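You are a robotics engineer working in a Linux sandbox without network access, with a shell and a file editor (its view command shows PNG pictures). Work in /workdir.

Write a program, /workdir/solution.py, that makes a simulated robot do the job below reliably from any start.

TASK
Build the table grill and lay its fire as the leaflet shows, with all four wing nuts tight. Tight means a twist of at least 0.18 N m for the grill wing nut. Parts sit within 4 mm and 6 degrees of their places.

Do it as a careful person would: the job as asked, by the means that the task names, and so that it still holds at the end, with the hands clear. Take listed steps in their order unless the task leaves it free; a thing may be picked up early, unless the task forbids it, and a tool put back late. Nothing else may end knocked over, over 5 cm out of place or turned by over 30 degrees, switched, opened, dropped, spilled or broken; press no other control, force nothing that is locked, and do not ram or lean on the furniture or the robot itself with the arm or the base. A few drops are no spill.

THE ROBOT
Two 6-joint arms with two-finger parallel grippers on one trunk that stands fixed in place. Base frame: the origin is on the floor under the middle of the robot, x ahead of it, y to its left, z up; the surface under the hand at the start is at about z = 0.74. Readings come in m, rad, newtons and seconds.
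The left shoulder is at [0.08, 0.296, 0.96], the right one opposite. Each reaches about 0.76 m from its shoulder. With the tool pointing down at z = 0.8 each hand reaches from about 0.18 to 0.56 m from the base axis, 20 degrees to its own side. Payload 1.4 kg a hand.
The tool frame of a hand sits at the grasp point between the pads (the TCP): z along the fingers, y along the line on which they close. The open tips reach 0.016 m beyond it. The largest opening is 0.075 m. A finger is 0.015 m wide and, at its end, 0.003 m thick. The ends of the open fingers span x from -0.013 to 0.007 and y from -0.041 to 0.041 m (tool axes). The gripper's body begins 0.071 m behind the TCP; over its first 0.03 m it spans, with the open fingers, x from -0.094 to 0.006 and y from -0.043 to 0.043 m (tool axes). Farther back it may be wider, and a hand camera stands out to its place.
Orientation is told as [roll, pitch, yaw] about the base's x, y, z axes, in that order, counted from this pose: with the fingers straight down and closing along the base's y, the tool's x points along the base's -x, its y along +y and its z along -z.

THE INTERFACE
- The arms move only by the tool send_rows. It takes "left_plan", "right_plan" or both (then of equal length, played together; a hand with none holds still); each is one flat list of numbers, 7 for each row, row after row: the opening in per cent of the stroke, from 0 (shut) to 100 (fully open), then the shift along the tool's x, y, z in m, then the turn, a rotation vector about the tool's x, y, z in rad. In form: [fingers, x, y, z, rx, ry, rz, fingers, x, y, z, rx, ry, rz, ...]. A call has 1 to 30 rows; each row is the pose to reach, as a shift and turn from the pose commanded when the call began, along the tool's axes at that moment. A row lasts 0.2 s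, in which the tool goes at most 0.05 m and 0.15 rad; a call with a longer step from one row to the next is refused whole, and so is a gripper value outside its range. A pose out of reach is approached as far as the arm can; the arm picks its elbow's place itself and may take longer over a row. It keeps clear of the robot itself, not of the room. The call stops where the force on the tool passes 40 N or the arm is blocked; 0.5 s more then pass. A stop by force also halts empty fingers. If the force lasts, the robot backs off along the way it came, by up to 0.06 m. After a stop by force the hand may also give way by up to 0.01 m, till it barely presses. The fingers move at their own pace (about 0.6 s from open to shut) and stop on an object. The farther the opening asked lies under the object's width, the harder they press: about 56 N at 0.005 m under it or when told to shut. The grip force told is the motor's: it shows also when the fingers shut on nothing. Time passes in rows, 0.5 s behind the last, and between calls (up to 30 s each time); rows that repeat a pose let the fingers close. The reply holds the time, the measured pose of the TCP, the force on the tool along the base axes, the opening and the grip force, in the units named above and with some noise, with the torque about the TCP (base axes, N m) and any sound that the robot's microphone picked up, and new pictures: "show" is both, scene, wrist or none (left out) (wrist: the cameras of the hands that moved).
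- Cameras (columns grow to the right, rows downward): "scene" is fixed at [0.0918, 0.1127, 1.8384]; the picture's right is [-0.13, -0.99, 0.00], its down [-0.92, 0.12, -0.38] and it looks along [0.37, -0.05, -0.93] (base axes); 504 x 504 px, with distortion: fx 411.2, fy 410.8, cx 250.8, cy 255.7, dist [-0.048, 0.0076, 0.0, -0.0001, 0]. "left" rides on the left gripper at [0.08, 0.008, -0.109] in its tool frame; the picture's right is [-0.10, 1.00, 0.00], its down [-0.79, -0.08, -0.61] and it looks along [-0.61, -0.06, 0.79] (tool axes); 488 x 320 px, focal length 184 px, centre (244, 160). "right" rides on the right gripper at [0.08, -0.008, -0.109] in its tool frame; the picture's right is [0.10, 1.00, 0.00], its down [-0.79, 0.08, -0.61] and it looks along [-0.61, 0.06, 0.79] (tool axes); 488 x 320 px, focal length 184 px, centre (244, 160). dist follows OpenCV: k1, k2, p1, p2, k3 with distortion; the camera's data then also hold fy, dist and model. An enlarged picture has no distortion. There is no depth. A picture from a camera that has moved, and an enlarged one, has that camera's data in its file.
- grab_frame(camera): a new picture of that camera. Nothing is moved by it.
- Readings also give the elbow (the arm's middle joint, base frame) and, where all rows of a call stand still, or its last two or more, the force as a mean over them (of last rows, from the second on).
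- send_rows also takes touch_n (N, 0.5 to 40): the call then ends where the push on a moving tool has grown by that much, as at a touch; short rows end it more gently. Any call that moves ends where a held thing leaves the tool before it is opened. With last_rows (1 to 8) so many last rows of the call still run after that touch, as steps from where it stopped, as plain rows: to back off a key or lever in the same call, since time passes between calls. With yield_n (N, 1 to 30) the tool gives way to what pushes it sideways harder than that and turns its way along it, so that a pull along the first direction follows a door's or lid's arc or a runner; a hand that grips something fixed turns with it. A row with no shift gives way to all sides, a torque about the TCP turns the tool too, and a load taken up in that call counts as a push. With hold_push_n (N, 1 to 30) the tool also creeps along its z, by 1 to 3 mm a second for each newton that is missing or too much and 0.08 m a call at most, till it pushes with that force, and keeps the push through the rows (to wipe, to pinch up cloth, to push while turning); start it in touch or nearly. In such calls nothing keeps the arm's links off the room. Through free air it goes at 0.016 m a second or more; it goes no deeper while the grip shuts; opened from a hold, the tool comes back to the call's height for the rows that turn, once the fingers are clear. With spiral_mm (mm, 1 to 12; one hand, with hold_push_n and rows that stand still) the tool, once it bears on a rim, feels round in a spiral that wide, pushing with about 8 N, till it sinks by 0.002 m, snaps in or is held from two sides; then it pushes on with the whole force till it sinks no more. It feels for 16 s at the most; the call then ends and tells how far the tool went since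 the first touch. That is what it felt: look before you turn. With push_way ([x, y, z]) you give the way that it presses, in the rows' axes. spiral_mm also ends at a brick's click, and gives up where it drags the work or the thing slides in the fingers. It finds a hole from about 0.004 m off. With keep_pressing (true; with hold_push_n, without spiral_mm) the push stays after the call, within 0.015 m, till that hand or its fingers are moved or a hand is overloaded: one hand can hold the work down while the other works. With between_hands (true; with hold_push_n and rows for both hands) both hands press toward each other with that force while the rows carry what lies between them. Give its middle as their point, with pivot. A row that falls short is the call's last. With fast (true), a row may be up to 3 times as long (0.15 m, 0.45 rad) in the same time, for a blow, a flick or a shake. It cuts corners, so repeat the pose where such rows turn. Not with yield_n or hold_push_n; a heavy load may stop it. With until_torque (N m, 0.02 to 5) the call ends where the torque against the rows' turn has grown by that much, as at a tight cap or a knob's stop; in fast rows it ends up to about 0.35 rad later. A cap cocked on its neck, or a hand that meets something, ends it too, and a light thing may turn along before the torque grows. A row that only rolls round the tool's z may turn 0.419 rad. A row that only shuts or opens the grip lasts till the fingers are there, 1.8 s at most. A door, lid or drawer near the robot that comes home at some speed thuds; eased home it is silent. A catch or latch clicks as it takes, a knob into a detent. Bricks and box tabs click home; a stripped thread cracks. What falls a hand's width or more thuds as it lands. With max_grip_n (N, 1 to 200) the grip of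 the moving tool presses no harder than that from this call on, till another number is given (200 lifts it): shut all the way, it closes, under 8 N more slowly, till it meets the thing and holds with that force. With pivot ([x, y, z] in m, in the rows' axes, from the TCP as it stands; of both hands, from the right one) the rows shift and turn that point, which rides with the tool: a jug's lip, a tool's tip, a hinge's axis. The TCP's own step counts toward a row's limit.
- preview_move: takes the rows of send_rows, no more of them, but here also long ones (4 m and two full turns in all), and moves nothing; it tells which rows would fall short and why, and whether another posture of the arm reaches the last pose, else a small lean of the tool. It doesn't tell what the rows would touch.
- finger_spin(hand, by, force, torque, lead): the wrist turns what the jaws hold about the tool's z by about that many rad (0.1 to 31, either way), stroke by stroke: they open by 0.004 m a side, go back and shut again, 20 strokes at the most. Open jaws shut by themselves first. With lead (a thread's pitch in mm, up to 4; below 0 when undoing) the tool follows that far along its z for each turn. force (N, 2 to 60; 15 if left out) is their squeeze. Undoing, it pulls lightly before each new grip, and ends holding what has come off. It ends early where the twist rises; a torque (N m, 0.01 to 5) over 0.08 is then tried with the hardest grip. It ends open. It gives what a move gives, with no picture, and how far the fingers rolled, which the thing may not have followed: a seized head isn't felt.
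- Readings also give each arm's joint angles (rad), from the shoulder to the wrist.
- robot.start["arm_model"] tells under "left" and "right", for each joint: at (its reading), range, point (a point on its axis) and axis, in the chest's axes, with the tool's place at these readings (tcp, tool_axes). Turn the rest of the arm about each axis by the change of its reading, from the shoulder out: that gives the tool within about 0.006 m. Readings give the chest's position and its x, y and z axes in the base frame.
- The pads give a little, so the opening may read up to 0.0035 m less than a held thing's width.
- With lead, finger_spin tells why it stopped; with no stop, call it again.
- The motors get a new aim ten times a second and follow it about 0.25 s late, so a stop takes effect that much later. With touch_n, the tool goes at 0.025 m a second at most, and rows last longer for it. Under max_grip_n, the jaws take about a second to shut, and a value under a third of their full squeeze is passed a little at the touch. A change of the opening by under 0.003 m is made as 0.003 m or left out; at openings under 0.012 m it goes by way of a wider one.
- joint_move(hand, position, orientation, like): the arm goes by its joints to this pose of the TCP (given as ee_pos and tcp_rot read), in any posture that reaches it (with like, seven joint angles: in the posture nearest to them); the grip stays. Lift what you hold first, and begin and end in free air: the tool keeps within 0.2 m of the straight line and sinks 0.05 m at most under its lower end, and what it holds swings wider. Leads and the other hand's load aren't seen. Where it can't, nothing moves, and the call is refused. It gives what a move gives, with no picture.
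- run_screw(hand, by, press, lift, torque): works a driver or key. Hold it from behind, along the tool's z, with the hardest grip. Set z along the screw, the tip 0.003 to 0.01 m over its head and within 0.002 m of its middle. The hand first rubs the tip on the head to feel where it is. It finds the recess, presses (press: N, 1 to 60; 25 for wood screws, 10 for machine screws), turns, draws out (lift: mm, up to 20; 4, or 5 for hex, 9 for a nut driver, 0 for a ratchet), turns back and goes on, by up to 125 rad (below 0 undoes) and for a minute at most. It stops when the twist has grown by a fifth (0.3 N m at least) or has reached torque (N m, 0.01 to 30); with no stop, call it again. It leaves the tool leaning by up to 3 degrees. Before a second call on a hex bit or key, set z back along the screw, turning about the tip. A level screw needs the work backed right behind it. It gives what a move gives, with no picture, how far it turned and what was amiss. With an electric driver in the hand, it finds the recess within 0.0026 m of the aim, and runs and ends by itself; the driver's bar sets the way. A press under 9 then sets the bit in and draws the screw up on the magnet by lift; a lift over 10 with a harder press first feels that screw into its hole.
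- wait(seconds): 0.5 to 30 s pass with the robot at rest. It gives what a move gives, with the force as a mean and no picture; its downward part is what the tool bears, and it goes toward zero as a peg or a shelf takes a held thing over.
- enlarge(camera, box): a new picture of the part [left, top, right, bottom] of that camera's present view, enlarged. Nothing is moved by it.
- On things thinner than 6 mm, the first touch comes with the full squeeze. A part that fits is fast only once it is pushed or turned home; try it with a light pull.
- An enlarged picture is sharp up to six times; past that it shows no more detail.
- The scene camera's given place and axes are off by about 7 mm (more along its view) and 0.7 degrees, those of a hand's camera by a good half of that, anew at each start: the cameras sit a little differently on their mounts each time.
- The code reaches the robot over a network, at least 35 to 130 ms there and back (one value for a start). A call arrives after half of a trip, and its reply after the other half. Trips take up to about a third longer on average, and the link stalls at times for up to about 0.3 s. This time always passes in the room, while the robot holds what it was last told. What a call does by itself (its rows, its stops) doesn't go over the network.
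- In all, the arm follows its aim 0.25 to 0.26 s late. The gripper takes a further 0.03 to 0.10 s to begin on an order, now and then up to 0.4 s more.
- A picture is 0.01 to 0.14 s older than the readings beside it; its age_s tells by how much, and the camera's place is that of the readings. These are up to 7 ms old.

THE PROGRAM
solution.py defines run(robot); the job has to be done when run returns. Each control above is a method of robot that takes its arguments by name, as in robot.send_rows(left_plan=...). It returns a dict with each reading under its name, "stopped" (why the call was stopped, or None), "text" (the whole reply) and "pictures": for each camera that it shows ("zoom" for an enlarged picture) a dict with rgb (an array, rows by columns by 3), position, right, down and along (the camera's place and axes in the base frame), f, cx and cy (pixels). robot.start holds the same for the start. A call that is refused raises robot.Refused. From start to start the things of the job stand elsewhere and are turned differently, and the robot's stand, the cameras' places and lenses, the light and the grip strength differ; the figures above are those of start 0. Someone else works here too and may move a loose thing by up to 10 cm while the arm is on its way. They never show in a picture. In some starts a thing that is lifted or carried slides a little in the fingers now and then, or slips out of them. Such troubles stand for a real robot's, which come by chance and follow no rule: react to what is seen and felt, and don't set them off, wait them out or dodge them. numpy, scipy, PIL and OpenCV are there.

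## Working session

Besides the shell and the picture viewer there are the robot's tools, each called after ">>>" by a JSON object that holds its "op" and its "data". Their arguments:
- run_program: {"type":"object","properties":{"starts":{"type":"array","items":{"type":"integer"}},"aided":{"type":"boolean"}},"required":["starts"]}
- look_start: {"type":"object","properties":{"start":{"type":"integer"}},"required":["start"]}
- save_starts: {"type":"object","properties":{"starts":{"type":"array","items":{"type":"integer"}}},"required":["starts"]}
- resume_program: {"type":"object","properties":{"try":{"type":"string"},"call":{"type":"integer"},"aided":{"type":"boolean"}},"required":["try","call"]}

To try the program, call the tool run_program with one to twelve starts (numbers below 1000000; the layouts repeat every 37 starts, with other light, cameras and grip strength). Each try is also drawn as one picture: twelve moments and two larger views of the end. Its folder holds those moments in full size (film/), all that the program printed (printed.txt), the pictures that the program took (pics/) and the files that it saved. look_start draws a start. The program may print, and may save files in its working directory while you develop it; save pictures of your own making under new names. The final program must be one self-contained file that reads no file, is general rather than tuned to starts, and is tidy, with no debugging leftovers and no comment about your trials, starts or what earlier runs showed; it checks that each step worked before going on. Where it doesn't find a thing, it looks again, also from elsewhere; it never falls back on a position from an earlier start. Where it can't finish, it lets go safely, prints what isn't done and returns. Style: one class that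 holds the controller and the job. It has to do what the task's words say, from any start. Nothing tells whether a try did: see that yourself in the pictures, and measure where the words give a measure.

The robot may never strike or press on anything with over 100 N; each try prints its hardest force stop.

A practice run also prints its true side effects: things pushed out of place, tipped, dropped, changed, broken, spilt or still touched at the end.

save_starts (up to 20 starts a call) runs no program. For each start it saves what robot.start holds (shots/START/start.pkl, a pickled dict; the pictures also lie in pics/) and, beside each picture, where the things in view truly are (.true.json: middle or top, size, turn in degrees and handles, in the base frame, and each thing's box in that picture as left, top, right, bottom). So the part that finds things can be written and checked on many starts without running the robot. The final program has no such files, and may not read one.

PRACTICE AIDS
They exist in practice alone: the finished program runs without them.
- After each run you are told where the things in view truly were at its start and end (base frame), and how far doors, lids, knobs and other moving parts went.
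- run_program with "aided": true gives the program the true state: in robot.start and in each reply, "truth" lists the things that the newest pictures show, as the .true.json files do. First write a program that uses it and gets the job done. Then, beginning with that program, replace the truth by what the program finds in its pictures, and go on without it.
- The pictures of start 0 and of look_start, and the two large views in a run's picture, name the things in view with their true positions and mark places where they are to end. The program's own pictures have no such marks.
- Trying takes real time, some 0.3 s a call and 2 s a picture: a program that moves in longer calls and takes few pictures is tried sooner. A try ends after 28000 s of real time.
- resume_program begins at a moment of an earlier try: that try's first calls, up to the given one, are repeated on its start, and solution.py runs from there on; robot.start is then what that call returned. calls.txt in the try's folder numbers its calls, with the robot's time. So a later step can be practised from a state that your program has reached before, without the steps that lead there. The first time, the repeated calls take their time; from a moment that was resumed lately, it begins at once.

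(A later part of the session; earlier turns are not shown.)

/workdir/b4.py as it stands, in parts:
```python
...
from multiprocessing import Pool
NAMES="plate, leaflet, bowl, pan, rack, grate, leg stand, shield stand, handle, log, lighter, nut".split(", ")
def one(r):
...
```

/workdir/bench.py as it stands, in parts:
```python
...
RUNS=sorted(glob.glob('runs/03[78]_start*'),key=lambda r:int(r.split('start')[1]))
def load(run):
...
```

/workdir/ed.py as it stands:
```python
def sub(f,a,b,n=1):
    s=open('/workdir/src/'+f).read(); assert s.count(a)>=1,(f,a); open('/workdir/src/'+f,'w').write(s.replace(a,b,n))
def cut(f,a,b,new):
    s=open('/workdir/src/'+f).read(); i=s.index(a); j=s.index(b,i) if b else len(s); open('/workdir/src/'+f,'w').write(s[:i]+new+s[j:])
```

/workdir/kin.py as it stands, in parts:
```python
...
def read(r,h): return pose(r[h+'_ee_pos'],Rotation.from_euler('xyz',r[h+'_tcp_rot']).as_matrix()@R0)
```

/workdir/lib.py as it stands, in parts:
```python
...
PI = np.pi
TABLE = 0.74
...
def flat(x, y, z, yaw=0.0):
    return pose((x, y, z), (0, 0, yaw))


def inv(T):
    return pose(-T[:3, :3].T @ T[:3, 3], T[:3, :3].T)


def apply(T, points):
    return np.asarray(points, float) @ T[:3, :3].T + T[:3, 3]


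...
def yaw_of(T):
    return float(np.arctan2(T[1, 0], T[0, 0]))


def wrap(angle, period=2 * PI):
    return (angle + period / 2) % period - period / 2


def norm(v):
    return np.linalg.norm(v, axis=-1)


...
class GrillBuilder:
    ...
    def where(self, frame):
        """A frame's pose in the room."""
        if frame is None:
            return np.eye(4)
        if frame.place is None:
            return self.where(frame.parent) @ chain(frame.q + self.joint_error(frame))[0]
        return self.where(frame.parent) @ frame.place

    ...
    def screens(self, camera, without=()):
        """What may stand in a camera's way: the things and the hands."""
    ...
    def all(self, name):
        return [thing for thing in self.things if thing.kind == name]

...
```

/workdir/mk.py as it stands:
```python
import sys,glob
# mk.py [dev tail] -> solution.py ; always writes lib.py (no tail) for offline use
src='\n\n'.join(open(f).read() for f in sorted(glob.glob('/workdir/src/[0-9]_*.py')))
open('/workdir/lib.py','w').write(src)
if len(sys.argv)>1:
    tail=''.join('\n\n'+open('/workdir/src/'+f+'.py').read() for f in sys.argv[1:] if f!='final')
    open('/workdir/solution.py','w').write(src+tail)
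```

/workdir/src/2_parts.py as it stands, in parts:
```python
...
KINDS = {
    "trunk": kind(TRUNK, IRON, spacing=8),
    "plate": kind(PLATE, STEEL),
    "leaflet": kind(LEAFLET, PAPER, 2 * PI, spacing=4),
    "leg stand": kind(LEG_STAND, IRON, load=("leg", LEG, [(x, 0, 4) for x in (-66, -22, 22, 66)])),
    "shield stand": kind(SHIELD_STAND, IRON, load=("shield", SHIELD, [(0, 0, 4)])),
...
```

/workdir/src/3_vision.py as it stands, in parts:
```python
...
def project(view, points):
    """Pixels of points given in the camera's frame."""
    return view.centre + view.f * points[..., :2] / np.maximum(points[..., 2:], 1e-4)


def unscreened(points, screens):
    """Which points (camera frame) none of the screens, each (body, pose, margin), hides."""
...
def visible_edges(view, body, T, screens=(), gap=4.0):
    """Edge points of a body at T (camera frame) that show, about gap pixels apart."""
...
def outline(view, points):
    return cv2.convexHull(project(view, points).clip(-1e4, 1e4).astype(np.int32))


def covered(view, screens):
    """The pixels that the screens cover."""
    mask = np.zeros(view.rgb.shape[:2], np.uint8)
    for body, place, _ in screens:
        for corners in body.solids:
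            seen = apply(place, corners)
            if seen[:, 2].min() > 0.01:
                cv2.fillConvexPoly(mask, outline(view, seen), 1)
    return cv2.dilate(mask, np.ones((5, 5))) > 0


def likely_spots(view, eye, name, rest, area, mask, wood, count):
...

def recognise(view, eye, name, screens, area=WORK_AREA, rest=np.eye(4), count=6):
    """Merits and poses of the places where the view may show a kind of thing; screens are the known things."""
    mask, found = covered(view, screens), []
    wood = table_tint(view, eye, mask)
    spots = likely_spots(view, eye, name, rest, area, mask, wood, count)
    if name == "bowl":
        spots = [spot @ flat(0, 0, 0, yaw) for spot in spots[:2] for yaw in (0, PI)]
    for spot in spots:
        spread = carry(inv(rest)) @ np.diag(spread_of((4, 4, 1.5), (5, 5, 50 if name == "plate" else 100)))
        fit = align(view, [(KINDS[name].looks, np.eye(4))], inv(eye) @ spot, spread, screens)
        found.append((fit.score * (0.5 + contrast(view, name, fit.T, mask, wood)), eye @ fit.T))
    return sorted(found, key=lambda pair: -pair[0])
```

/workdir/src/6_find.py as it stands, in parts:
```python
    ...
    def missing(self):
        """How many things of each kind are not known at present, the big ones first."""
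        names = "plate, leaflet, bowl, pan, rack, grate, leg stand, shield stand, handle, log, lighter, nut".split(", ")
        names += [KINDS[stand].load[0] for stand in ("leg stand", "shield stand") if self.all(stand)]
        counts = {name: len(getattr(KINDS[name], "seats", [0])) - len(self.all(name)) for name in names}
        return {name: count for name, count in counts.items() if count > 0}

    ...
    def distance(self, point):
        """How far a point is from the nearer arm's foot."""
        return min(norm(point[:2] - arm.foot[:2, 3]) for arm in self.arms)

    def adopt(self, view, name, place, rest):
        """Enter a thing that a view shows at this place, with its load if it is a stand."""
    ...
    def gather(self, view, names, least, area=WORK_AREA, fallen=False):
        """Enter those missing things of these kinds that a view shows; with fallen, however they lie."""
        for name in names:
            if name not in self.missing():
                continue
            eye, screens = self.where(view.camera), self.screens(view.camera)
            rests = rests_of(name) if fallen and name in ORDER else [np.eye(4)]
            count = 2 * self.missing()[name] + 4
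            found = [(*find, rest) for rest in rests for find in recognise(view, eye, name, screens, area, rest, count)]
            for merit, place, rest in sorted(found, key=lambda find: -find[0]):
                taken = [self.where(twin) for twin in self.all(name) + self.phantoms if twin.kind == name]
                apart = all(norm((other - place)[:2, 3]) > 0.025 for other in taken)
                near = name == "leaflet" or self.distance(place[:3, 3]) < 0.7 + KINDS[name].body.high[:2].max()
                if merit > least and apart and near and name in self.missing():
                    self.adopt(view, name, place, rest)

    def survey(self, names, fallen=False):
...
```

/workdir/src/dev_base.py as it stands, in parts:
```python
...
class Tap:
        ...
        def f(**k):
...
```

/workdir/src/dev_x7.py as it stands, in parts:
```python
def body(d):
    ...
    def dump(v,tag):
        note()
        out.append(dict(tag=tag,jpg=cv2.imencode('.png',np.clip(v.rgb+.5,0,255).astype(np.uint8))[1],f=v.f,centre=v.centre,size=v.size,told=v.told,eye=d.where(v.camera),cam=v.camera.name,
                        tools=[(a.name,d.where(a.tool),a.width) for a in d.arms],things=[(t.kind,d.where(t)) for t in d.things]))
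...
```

```bash
cd /workdir; cat > b5.py <<'EOF'
from bench import *
import sys
R=pickle.load(open('cand/all.pkl','rb'))
def match(n,W,P):
    d=norm((W-P)[:2,3]); a=abs(wrap(yaw_of(W)-yaw_of(P),PI)) if n not in('lighter','nut') else 0
    return d<(.03 if n=='leaflet' else .018) and a<.25
if len(sys.argv)>1:
  for r in RUNS:
    s=r.split('start')[1]; ex=[]; S=s
    for n,c in(('shield stand',1),('nut',4)):
        F=sorted([(m,W,x['vi']) for x in R if x['run']==r and x['name']==n for m,W in x['found']],key=lambda f:-f[0]); cl=[]
        for m,W,vi in F:
            h=[k for k in cl if norm((k[0][1]-W)[:2,3])<.02]
            (h[0].append((m,W,vi)) if h else cl.append([(m,W,vi)]))
        cl.sort(key=lambda k:-sum(max([m for m,_,v in k if v==u]) for u in {v for _,_,v in k} if max([m for m,_,v in k if v==u])>.4))
        S+=' | '+' '.join('%.2f(%d)'%(k[0][0],len({v for m,_,v in k if m>.4})) for k in cl[:c+1])
        ex+=[(n,flat(*k[0][1][:2,3],TABLE,yaw_of(k[0][1]))) for k in cl[:c]]
    print(S); pickle.dump(ex,open(f'cand/extra{s}.pkl','wb'))
for n in dict.fromkeys(x['name'] for x in R):
  for scene in(1,0):
    tp=[];fp=[];t=[]
    for x in R:
        if x['name']!=n or (x['vi']==0)!=scene: continue
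        s=x['run'].split('start')[1]; t.append(x['t'])
        al=x['all'] or [P for k,P in pickle.load(open(f'cand/extra{s}.pkl','rb')) if k==n]
        for P,vis in x['vis']:
            if vis>.8: tp.append((max([m for m,W in x['found'] if match(n,W,P)],default=0),s,x['vi']))
        for (m,W),i in zip(x['found'],x['info']):
            if not any(match(n,W,P) for P in al): fp.append((m,s,x['vi'],min([norm((W-P)[:2,3]) for P in al],default=9),i))
    tp.sort(); fp.sort(key=lambda f:-f[0])
    print(n,'S' if scene else 'H',len(tp),'%.1fs'%np.mean(t),'T:',' '.join('%.2f@%s.%d'%f for f in tp[:4]),'med %.2f'%np.median([f[0] for f in tp] or [0]),' F:',' '.join('%.2f@%s.%d(%d n%d)'%(*f[:3],f[3]*1000,f[4][1]) for f in fp[:4]))
EOF
python3 b5.py x
```

```text
4 | 0.67(5) 0.42(1) | 0.94(3) 0.88(4) 0.85(3) 0.90(1) 0.31(0)
5 | 0.67(4) 0.53(2) | 0.89(3) 0.68(3) 0.91(2) 0.85(1) 0.38(0)
16 | 0.98(5) 0.58(4) | 0.95(4) 0.96(3) 0.89(3) 0.98(2) 0.31(0)
17 | 0.80(3) 0.41(2) | 0.94(4) 0.90(4) 0.80(3) 0.79(3) 0.36(0)
19 | 0.78(4) 0.44(2) | 0.88(3) 0.88(3) 0.81(3) 0.90(2) 0.31(0)
20 | 0.81(3) 0.51(2) | 0.94(4) 0.97(4) 0.91(3) 0.88(3) 0.26(0)
24 | 0.78(4) 0.49(4) | 0.81(4) 0.97(3) 0.89(3) 0.84(2) 0.31(0)
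39 | 0.98(5) 0.49(4) | 0.99(4) 1.01(4) 0.87(2) 0.81(1) 0.46(1)
46 | 0.70(5) 0.44(2) | 1.00(5) 0.94(4) 0.89(3) 0.73(1) 0.34(0)
49 | 0.95(4) 0.55(4) | 0.96(4) 0.97(3) 0.98(3) 0.94(3) 0.30(0)
50 | 0.93(5) 0.46(4) | 0.89(3) 0.93(3) 0.86(3) 0.90(2) 0.30(0)
60 | 1.03(5) 0.60(5) | 0.95(5) 0.89(5) 0.93(4) 0.89(4) 0.33(0)
plate S 12 0.8s T: 0.71@20.0 0.77@19.0 0.82@16.0 0.87@4.0 med 1.01  F: 0.53@60.0(27 n717) 0.53@50.0(34 n745) 0.52@50.0(41 n732) 0.52@60.0(41 n687)
plate H 15 0.3s T: 0.60@16.5 0.89@60.8 0.91@49.8 0.95@24.7 med 1.11  F: 0.70@20.6(21 n634) 0.68@60.6(20 n532) 0.64@17.7(37 n637) 0.63@5.5(38 n654)
leaflet S 11 0.4s T: 0.59@60.0 0.68@49.0 0.70@19.0 0.72@50.0 med 0.74  F: 0.67@4.0(48 n442) 0.58@24.0(31 n388) 0.58@4.0(86 n446) 0.58@16.0(89 n391)
leaflet H 0 0.3s T:  med 0.00  F: 0.92@5.1(33 n190) 0.82@5.7(35 n122) 0.81@39.12(9000 n85) 0.78@60.1(32 n133)
bowl S 12 1.4s T: 0.64@4.0 0.69@5.0 0.74@20.0 0.76@46.0 med 0.84  F: 0.49@24.0(41 n468) 0.49@4.0(42 n511) 0.48@49.0(29 n536) 0.47@50.0(27 n608)
bowl H 15 0.4s T: 0.74@19.11 0.75@24.10 0.76@49.11 0.80@24.11 med 0.84  F: 0.62@5.10(32 n438) 0.53@50.10(34 n718) 0.51@46.10(28 n751) 0.50@19.10(32 n735)
pan S 12 1.2s T: 0.63@4.0 0.74@39.0 0.75@46.0 0.78@19.0 med 0.81  F: 0.57@5.0(30 n182) 0.54@60.0(22 n330) 0.52@5.0(43 n171) 0.51@4.0(18 n289)
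pan H 14 0.4s T: 0.83@20.10 0.85@46.9 0.88@19.9 0.88@24.9 med 0.94  F: 0.61@20.8(48 n228) 0.59@46.2(693 n456) 0.59@5.8(47 n207) 0.58@60.10(23 n309)
rack S 12 1.5s T: 0.50@5.0 0.78@19.0 0.91@20.0 0.91@16.0 med 1.05  F: 0.89@49.0(19 n1185) 0.83@4.0(21 n1132) 0.83@24.0(27 n775) 0.82@46.0(26 n1194)
rack H 17 0.5s T: 0.70@20.6 0.71@20.3 0.79@60.6 0.82@60.5 med 0.90  F: 0.90@19.6(19 n1222) 0.86@49.6(20 n841) 0.83@5.6(19 n547) 0.83@50.6(28 n1296)
grate S 10 1.4s T: 0.56@46.0 0.63@5.0 0.68@24.0 0.70@4.0 med 0.78  F: 0.53@4.0(22 n492) 0.53@50.0(50 n447) 0.52@4.0(21 n487) 0.49@49.0(20 n494)
grate H 13 0.4s T: 0.62@24.2 0.68@4.6 0.75@19.1 0.76@5.2 med 0.82  F: 0.60@17.1(20 n206) 0.59@50.6(53 n411) 0.57@5.2(51 n592) 0.51@49.4(420 n183)
leg stand S 12 1.6s T: 0.00@17.0 0.00@4.0 0.00@5.0 0.59@46.0 med 0.68  F: 0.62@24.0(45 n241) 0.61@60.0(45 n284) 0.55@24.0(89 n238) 0.55@49.0(49 n300)
leg stand H 23 0.5s T: 0.49@24.12 0.51@24.1 0.53@20.1 0.58@20.6 med 0.64  F: 0.87@60.4(575 n65) 0.80@16.4(648 n68) 0.80@16.4(679 n57) 0.78@60.4(588 n62)
shield stand S 9 1.2s T: 0.64@46.0 0.66@5.0 0.69@20.0 0.72@50.0 med 0.75  F: 0.54@19.0(611 n61) 0.53@19.0(597 n55) 0.51@60.0(23 n172) 0.51@60.0(31 n187)
shield stand H 20 0.4s T: 0.52@46.12 0.56@46.1 0.63@17.12 0.67@5.6 med 0.78  F: 0.62@39.6(20 n279) 0.60@60.6(28 n240) 0.58@16.6(30 n280) 0.57@17.7(23 n212)
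handle S 20 1.0s T: 0.79@20.0 0.83@17.0 0.84@39.0 0.85@4.0 med 0.94  F: 0.83@24.0(24 n95) 0.79@50.0(18 n110) 0.76@46.0(20 n143) 0.72@24.0(20 n104)
handle H 36 0.3s T: 0.80@17.10 0.80@16.7 0.81@17.7 0.82@46.7 med 0.97  F: 0.88@4.5(19 n145) 0.86@39.8(18 n170) 0.83@4.7(21 n130) 0.83@49.5(19 n169)
log S 34 0.6s T: 0.00@20.0 0.69@20.0 0.74@24.0 0.74@39.0 med 0.93  F: 0.49@16.0(20 n57) 0.47@39.0(311 n69) 0.44@4.0(289 n73) 0.43@39.0(299 n69)
log H 72 0.2s T: 0.66@24.1 0.67@50.5 0.75@24.3 0.78@46.6 med 0.99  F: 0.77@16.4(350 n15) 0.76@60.4(127 n17) 0.74@60.4(130 n18) 0.71@60.4(132 n18)
lighter S 23 0.2s T: 0.00@5.0 0.65@5.0 0.83@17.0 0.88@60.0 med 0.94  F: 0.57@20.0(20 n19) 0.51@24.0(346 n23) 0.45@24.0(336 n25) 0.43@60.0(217 n34)
lighter H 47 0.1s T: 0.46@5.3 0.57@5.4 0.76@24.6 0.77@46.5 med 0.94  F: 0.49@39.2(299 n30) 0.44@17.2(275 n25) 0.43@50.2(510 n29) 0.43@39.2(284 n31)
nut S 0 0.4s T:  med 0.00  F: 0.38@5.0(26 n31) 0.33@60.0(774 n41) 0.32@39.0(529 n42) 0.30@17.0(21 n32)
nut H 0 0.2s T:  med 0.00  F: 0.46@39.10(20 n17) 0.37@39.12(488 n32) 0.36@17.10(24 n24) 0.35@39.12(510 n30)
```

```bash
cd /workdir; cat > b6.py <<'EOF'
from bench import *
import sys
R=pickle.load(open('cand/all.pkl','rb')); ims=[]
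for a in sys.argv[1:]:
    n,s,vi,*k=a.split(':'); x=[x for x in R if x['name']==n and x['run'].endswith('start'+s) and x['vi']==int(vi)][0]
    v=load(x['run'])[0][int(vi)]; im=(255*(v.rgb.clip(0,255)/255)**.8).astype(np.uint8)[...,::-1].copy(); b=KINDS[n].looks
    for m,W in x['found'][:int(k[0]) if k else 1]:
        T=inv(v.eye)@W; px=project(v,apply(T,b.points[visible_edges(v,b,T,gap=3)]))
        for p in px: cv2.circle(im,tuple(p.round().astype(int).tolist()),1,(255,0,255),-1)
        c=project(v,T[:3,3]).astype(int); cv2.putText(im,'%.2f'%m,tuple(c.tolist()),0,.7,(0,255,255),2)
    cv2.putText(im,a,(5,25),0,.8,(0,255,255),2); ims.append(cv2.resize(im,(616,470),interpolation=cv2.INTER_AREA))
ims+=[ims[0]*0]*(-len(ims)%3)
cv2.imwrite('v/b.jpg',np.vstack([np.hstack(ims[i:i+3]) for i in range(0,len(ims),3)]))
EOF
python3 b6.py "leg stand:60:4" "log:60:4" "pan:46:2" "leg stand:17:0:6" "leg stand:4:0:6" "leg stand:5:0:6" "lighter:24:0:3" "shield stand:19:0:3" "grate:49:4"
```

```text
(no output)
```

View /workdir/v/b.jpg

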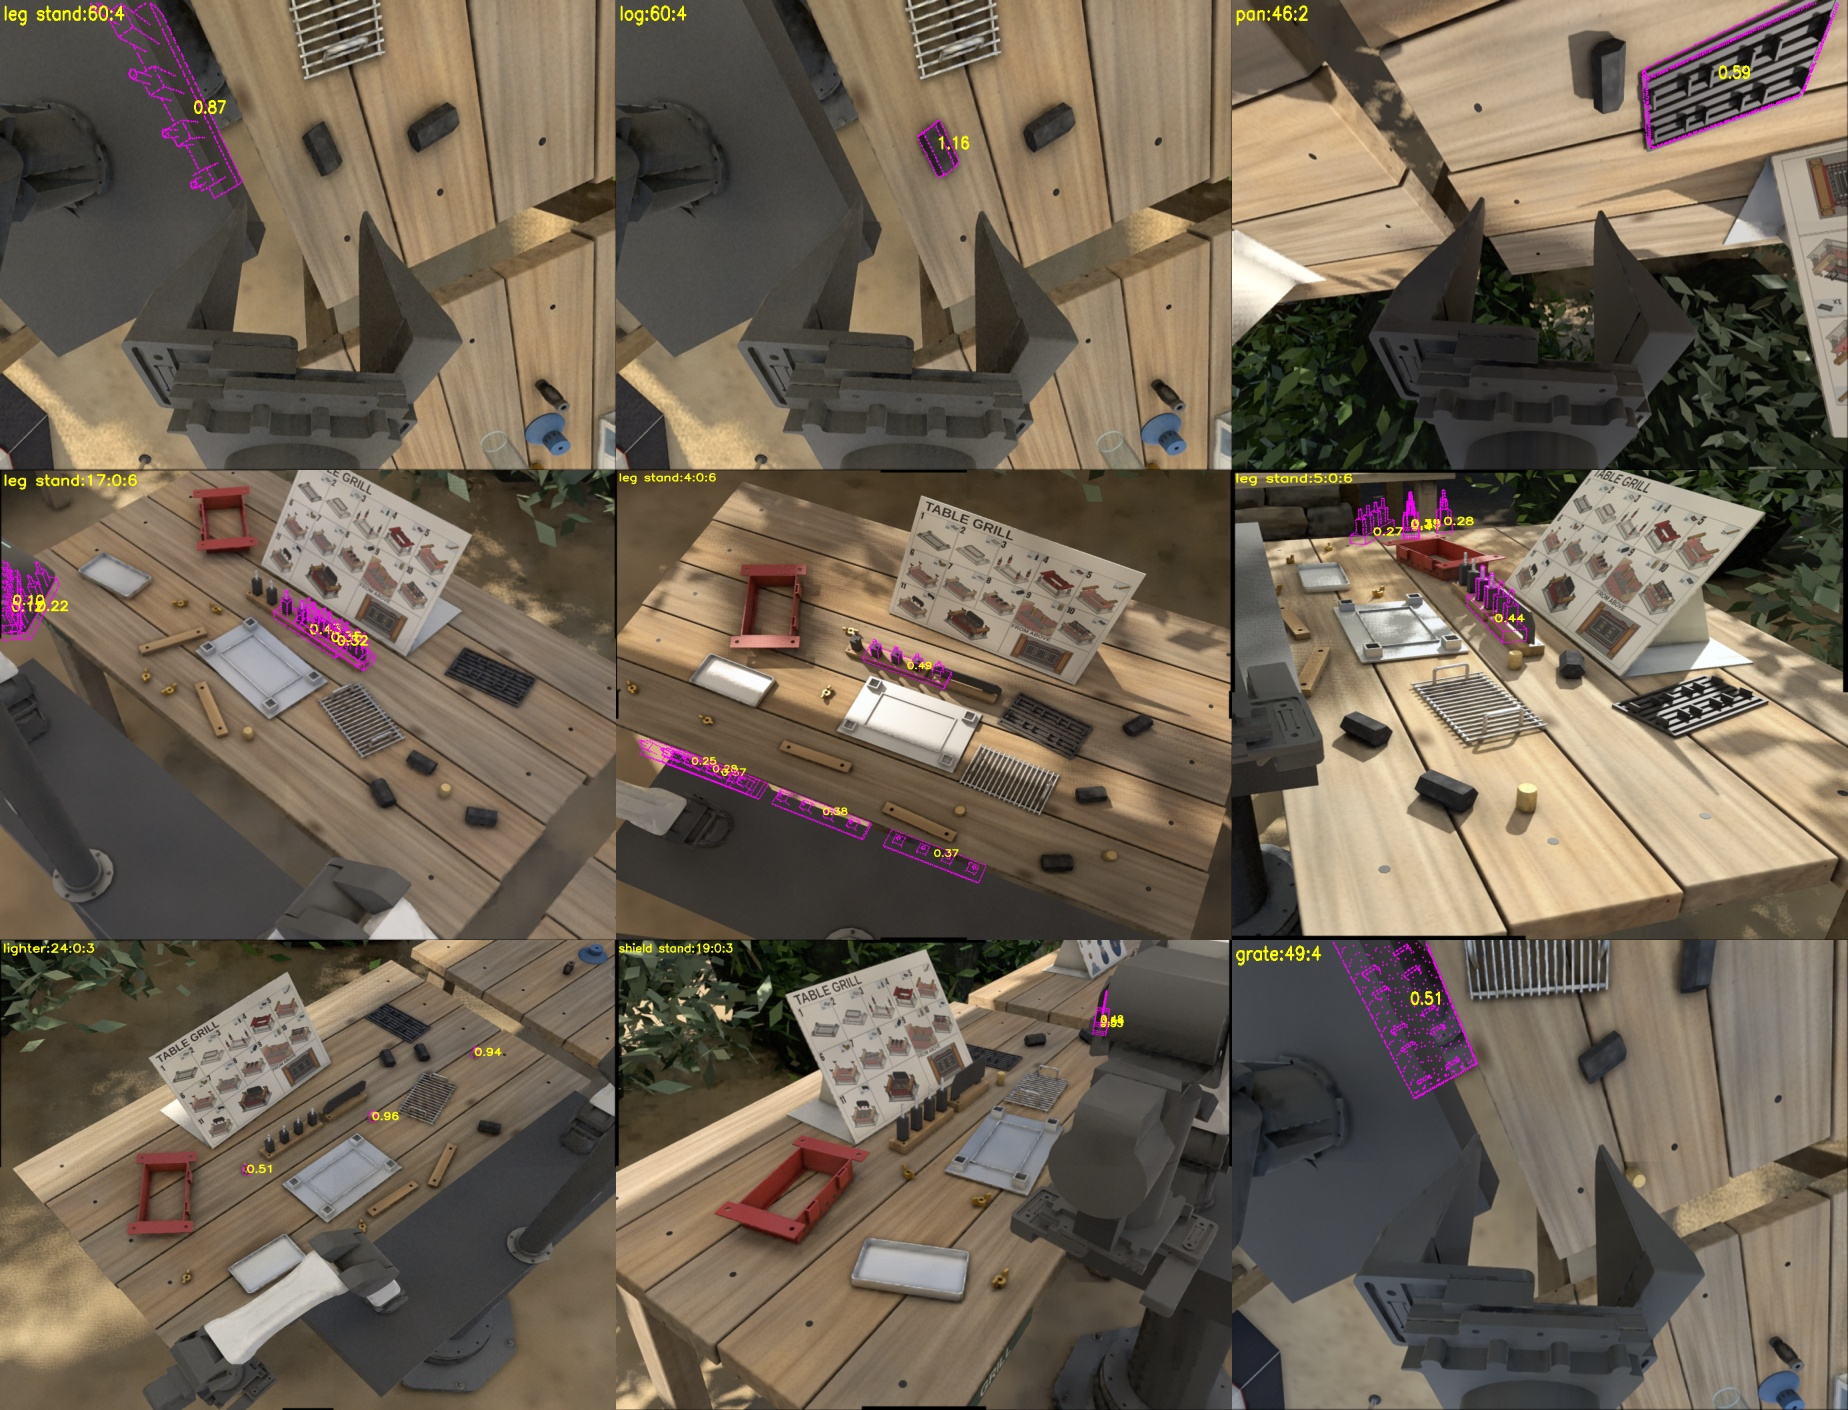

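```bash
cd /workdir; python3 - <<'EOF'
from ed import *
sub('3_vision.py','''            seen = apply(place, corners)
            if seen[:, 2].min() > 0.01:
                cv2.fillConvexPoly(mask, outline(view, seen), 1)
''','''            seen = apply(place, corners)
            front, back = seen[seen[:, 2] > 0.02], seen[seen[:, 2] <= 0.02, None]
            cuts = front + (back - front) * (front[:, 2:] - 0.02) / (front - back)[..., 2:]
            if len(front):
                cv2.fillConvexPoly(mask, outline(view, np.r_[front, cuts.reshape(-1, 3)]), 1)
''')
sub('3_vision.py','''def recognise(''','''def exposure(view, name, T, screens):
    """The share of a kind of thing at T (camera frame) that the view shows."""
    points = apply(T, KINDS[name].looks.inner)
    pixels = project(view, points)
    return np.mean(((pixels > 0) & (pixels < view.size)).all(1) & unscreened(points, screens))


def recognise(''')
sub('6_find.py','"plate, leaflet, bowl, pan, rack, grate, leg stand, shield stand, handle, log, lighter, nut"','"plate, leaflet, bowl, rack, grate, pan, shield stand, leg stand, handle, log, nut, lighter"')
sub('6_find.py','''                taken = [self.where(twin) for twin in self.all(name) + self.phantoms if twin.kind == name]
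                apart = all(norm((other - place)[:2, 3]) > 0.025 for other in taken)
                near = name == "leaflet" or self.distance(place[:3, 3]) < 0.7 + KINDS[name].body.high[:2].max()
                if merit > least and apart and near and name in self.missing():
                    self.adopt(view, name, place, rest)
''','''                shown = exposure(view, name, inv(eye) @ place, self.screens(view.camera))
                new = all(norm((other.place - place)[:2, 3]) > 0.025 for other in self.phantoms)
                near = name == "leaflet" or self.distance(place[:3, 3]) < 0.7 + KINDS[name].body.high[:2].max()
                if merit * min(shown / 0.7, 1) > least and new and near and name in self.missing():
                    self.adopt(view, name, place, rest)
''')
EOF
python3 mk.py; python3 - <<'EOF'
s=open('/workdir/b4.py').read()
s=s.replace('bowl, pan, rack, grate, leg stand, shield stand, handle, log, lighter, nut','bowl, rack, grate, pan, shield stand, leg stand, handle, log, nut, lighter')
s=s.replace("            vis=[]\n","""            vis=[]
            own=[(KINDS[k].looks,back@P,.0003) for k,P in T if k==n]
            found=[(m*min(1,exposure(v,n,back@W,scr)/.7),W) for m,W in found]
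""")
open('/workdir/b4.py','w').write(s)
s=open('/workdir/b5.py').read()
s=s.replace("if not any(match(n,W,P) for P in al): fp","if min([norm((W-P)[:2,3]) for P in al],default=9)>(.035 if n not in('leaflet','plate','rack','pan','bowl','grate','handle') else .07): fp")
open('/workdir/b5.py','w').write(s)
EOF
export OMP_NUM_THREADS=1 OPENBLAS_NUM_THREADS=1; time timeout 570 python3 b4.py; python3 b5.py
```

```text
plate S 12 0.8s T: 0.71@20.0 0.77@19.0 0.82@16.0 0.87@4.0 med 1.01  F: 0.36@24.0(344 n465) 0.30@17.0(301 n458) 0.28@60.0(325 n649) 0.26@50.0(290 n645)
plate H 15 0.3s T: 0.60@16.5 0.89@60.8 0.91@49.8 0.95@24.7 med 1.11  F: 0.44@49.11(653 n309) 0.41@60.1(409 n354) 0.38@17.7(92 n621) 0.37@17.10(78 n471)
leaflet S 11 0.4s T: 0.59@60.0 0.68@49.0 0.70@19.0 0.72@50.0 med 0.74  F: 0.58@4.0(86 n446) 0.58@16.0(89 n391) 0.57@4.0(91 n510) 0.53@24.0(93 n370)
leaflet H 0 0.3s T:  med 0.00  F: 0.56@49.1(157 n165) 0.56@39.12(9000 n87) 0.55@46.6(361 n92) 0.55@49.4(641 n107)
bowl S 12 1.4s T: 0.64@4.0 0.69@5.0 0.74@20.0 0.76@46.0 med 0.84  F: 
bowl H 15 0.4s T: 0.74@19.11 0.75@24.10 0.76@49.11 0.80@24.11 med 0.84  F: 0.28@24.12(197 n559) 0.25@5.9(167 n727) 0.22@24.12(197 n558) 0.21@5.2(675 n707)
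rack S 12 1.5s T: 0.50@5.0 0.78@19.0 0.91@16.0 0.91@20.0 med 1.05  F: 0.10@20.0(627 n923)
rack H 17 0.5s T: 0.66@20.3 0.70@20.6 0.79@60.6 0.82@60.5 med 0.90  F: 0.44@50.8(77 n1450) 0.43@20.4(77 n1385) 0.43@50.5(77 n997) 0.38@4.8(86 n1354)
grate S 10 1.4s T: 0.56@46.0 0.63@5.0 0.68@24.0 0.70@4.0 med 0.78  F: 0.31@19.0(73 n299) 0.27@17.0(310 n345) 0.22@46.0(192 n480) 0.20@19.0(224 n344)
grate H 13 0.4s T: 0.62@24.2 0.68@4.6 0.75@19.1 0.76@5.2 med 0.82  F: 0.41@39.4(436 n372) 0.41@60.1(193 n617) 0.40@16.4(489 n384) 0.36@50.8(486 n349)
pan S 12 1.2s T: 0.63@4.0 0.75@39.0 0.75@46.0 0.77@19.0 med 0.81  F: 0.46@19.0(427 n208) 0.35@39.0(626 n257) 0.33@39.0(593 n254) 0.31@39.0(604 n257)
pan H 14 0.4s T: 0.83@20.10 0.85@46.9 0.88@19.9 0.88@24.9 med 0.94  F: 0.47@4.11(457 n150) 0.43@49.11(499 n155) 0.43@49.11(514 n190) 0.40@4.11(469 n132)
shield stand S 12 1.2s T: 0.00@19.0 0.57@20.0 0.63@4.0 0.64@46.0 med 0.71  F: 0.54@19.0(611 n61) 0.53@19.0(597 n55) 0.51@20.0(184 n141) 0.48@24.0(37 n142)
shield stand H 32 0.4s T: 0.44@4.1 0.51@46.12 0.58@19.12 0.58@16.1 med 0.71  F: 0.54@60.4(418 n216) 0.53@5.6(41 n278) 0.49@60.4(428 n246) 0.49@24.4(420 n216)
leg stand S 12 1.6s T: 0.00@4.0 0.00@5.0 0.59@46.0 0.67@60.0 med 0.69  F: 0.65@49.0(49 n244) 0.63@39.0(46 n254) 0.61@60.0(45 n267) 0.60@24.0(46 n217)
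leg stand H 23 0.5s T: 0.54@24.12 0.57@24.1 0.58@20.1 0.59@24.7 med 0.64  F: 0.70@5.7(42 n346) 0.65@5.12(42 n462) 0.65@60.6(43 n399) 0.62@16.6(46 n457)
handle S 20 1.0s T: 0.79@20.0 0.83@17.0 0.84@39.0 0.85@4.0 med 0.94  F: 0.51@5.0(405 n46) 0.46@5.0(419 n49) 0.45@5.0(394 n45) 0.42@5.0(439 n56)
handle H 36 0.4s T: 0.80@16.7 0.80@17.10 0.81@17.7 0.83@46.7 med 0.97  F: 0.51@46.8(192 n143) 0.50@19.9(223 n135) 0.49@5.3(462 n133) 0.49@24.10(512 n100)
log S 34 0.6s T: 0.00@20.0 0.69@20.0 0.74@39.0 0.74@24.0 med 0.93  F: 0.47@39.0(311 n69) 0.43@39.0(299 n69) 0.43@39.0(247 n56) 0.39@24.0(873 n66)
log H 72 0.2s T: 0.66@24.1 0.67@50.5 0.75@24.3 0.78@46.6 med 0.99  F: 0.67@39.1(251 n48) 0.66@46.8(456 n76) 0.65@39.1(262 n46) 0.61@46.8(456 n76)
nut S 47 0.5s T: 0.00@19.0 0.00@24.0 0.33@5.0 0.51@4.0 med 0.84  F: 0.44@19.0(403 n37) 0.42@5.0(369 n54) 0.41@16.0(363 n40) 0.39@24.0(342 n34)
nut H 94 0.2s T: 0.47@4.7 0.57@5.9 0.58@19.7 0.66@5.8 med 0.87  F: 0.38@16.3(352 n39) 0.37@39.12(488 n32) 0.37@16.5(440 n42) 0.35@39.12(510 n30)
lighter S 23 0.2s T: 0.00@5.0 0.65@5.0 0.83@17.0 0.88@60.0 med 0.94  F: 0.35@24.0(352 n19) 0.28@17.0(293 n23) 0.26@46.0(53 n32) 0.25@50.0(133 n33)
lighter H 47 0.1s T: 0.46@5.3 0.57@5.4 0.76@24.6 0.77@46.5 med 0.94  F: 0.49@39.2(299 n30) 0.44@17.2(275 n25) 0.43@50.2(510 n29) 0.43@39.2(284 n31)
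real	6m12.502s
user	12m12.650s
sys	0m3.050s
```

```bash
cd /workdir; python3 b6.py "log:46:8:3" "leaflet:39:0:2" "leaflet:39:12:1" "shield stand:60:4" "leg stand:5:7:3" "lighter:39:2:3"
```

```text
(no output)
```

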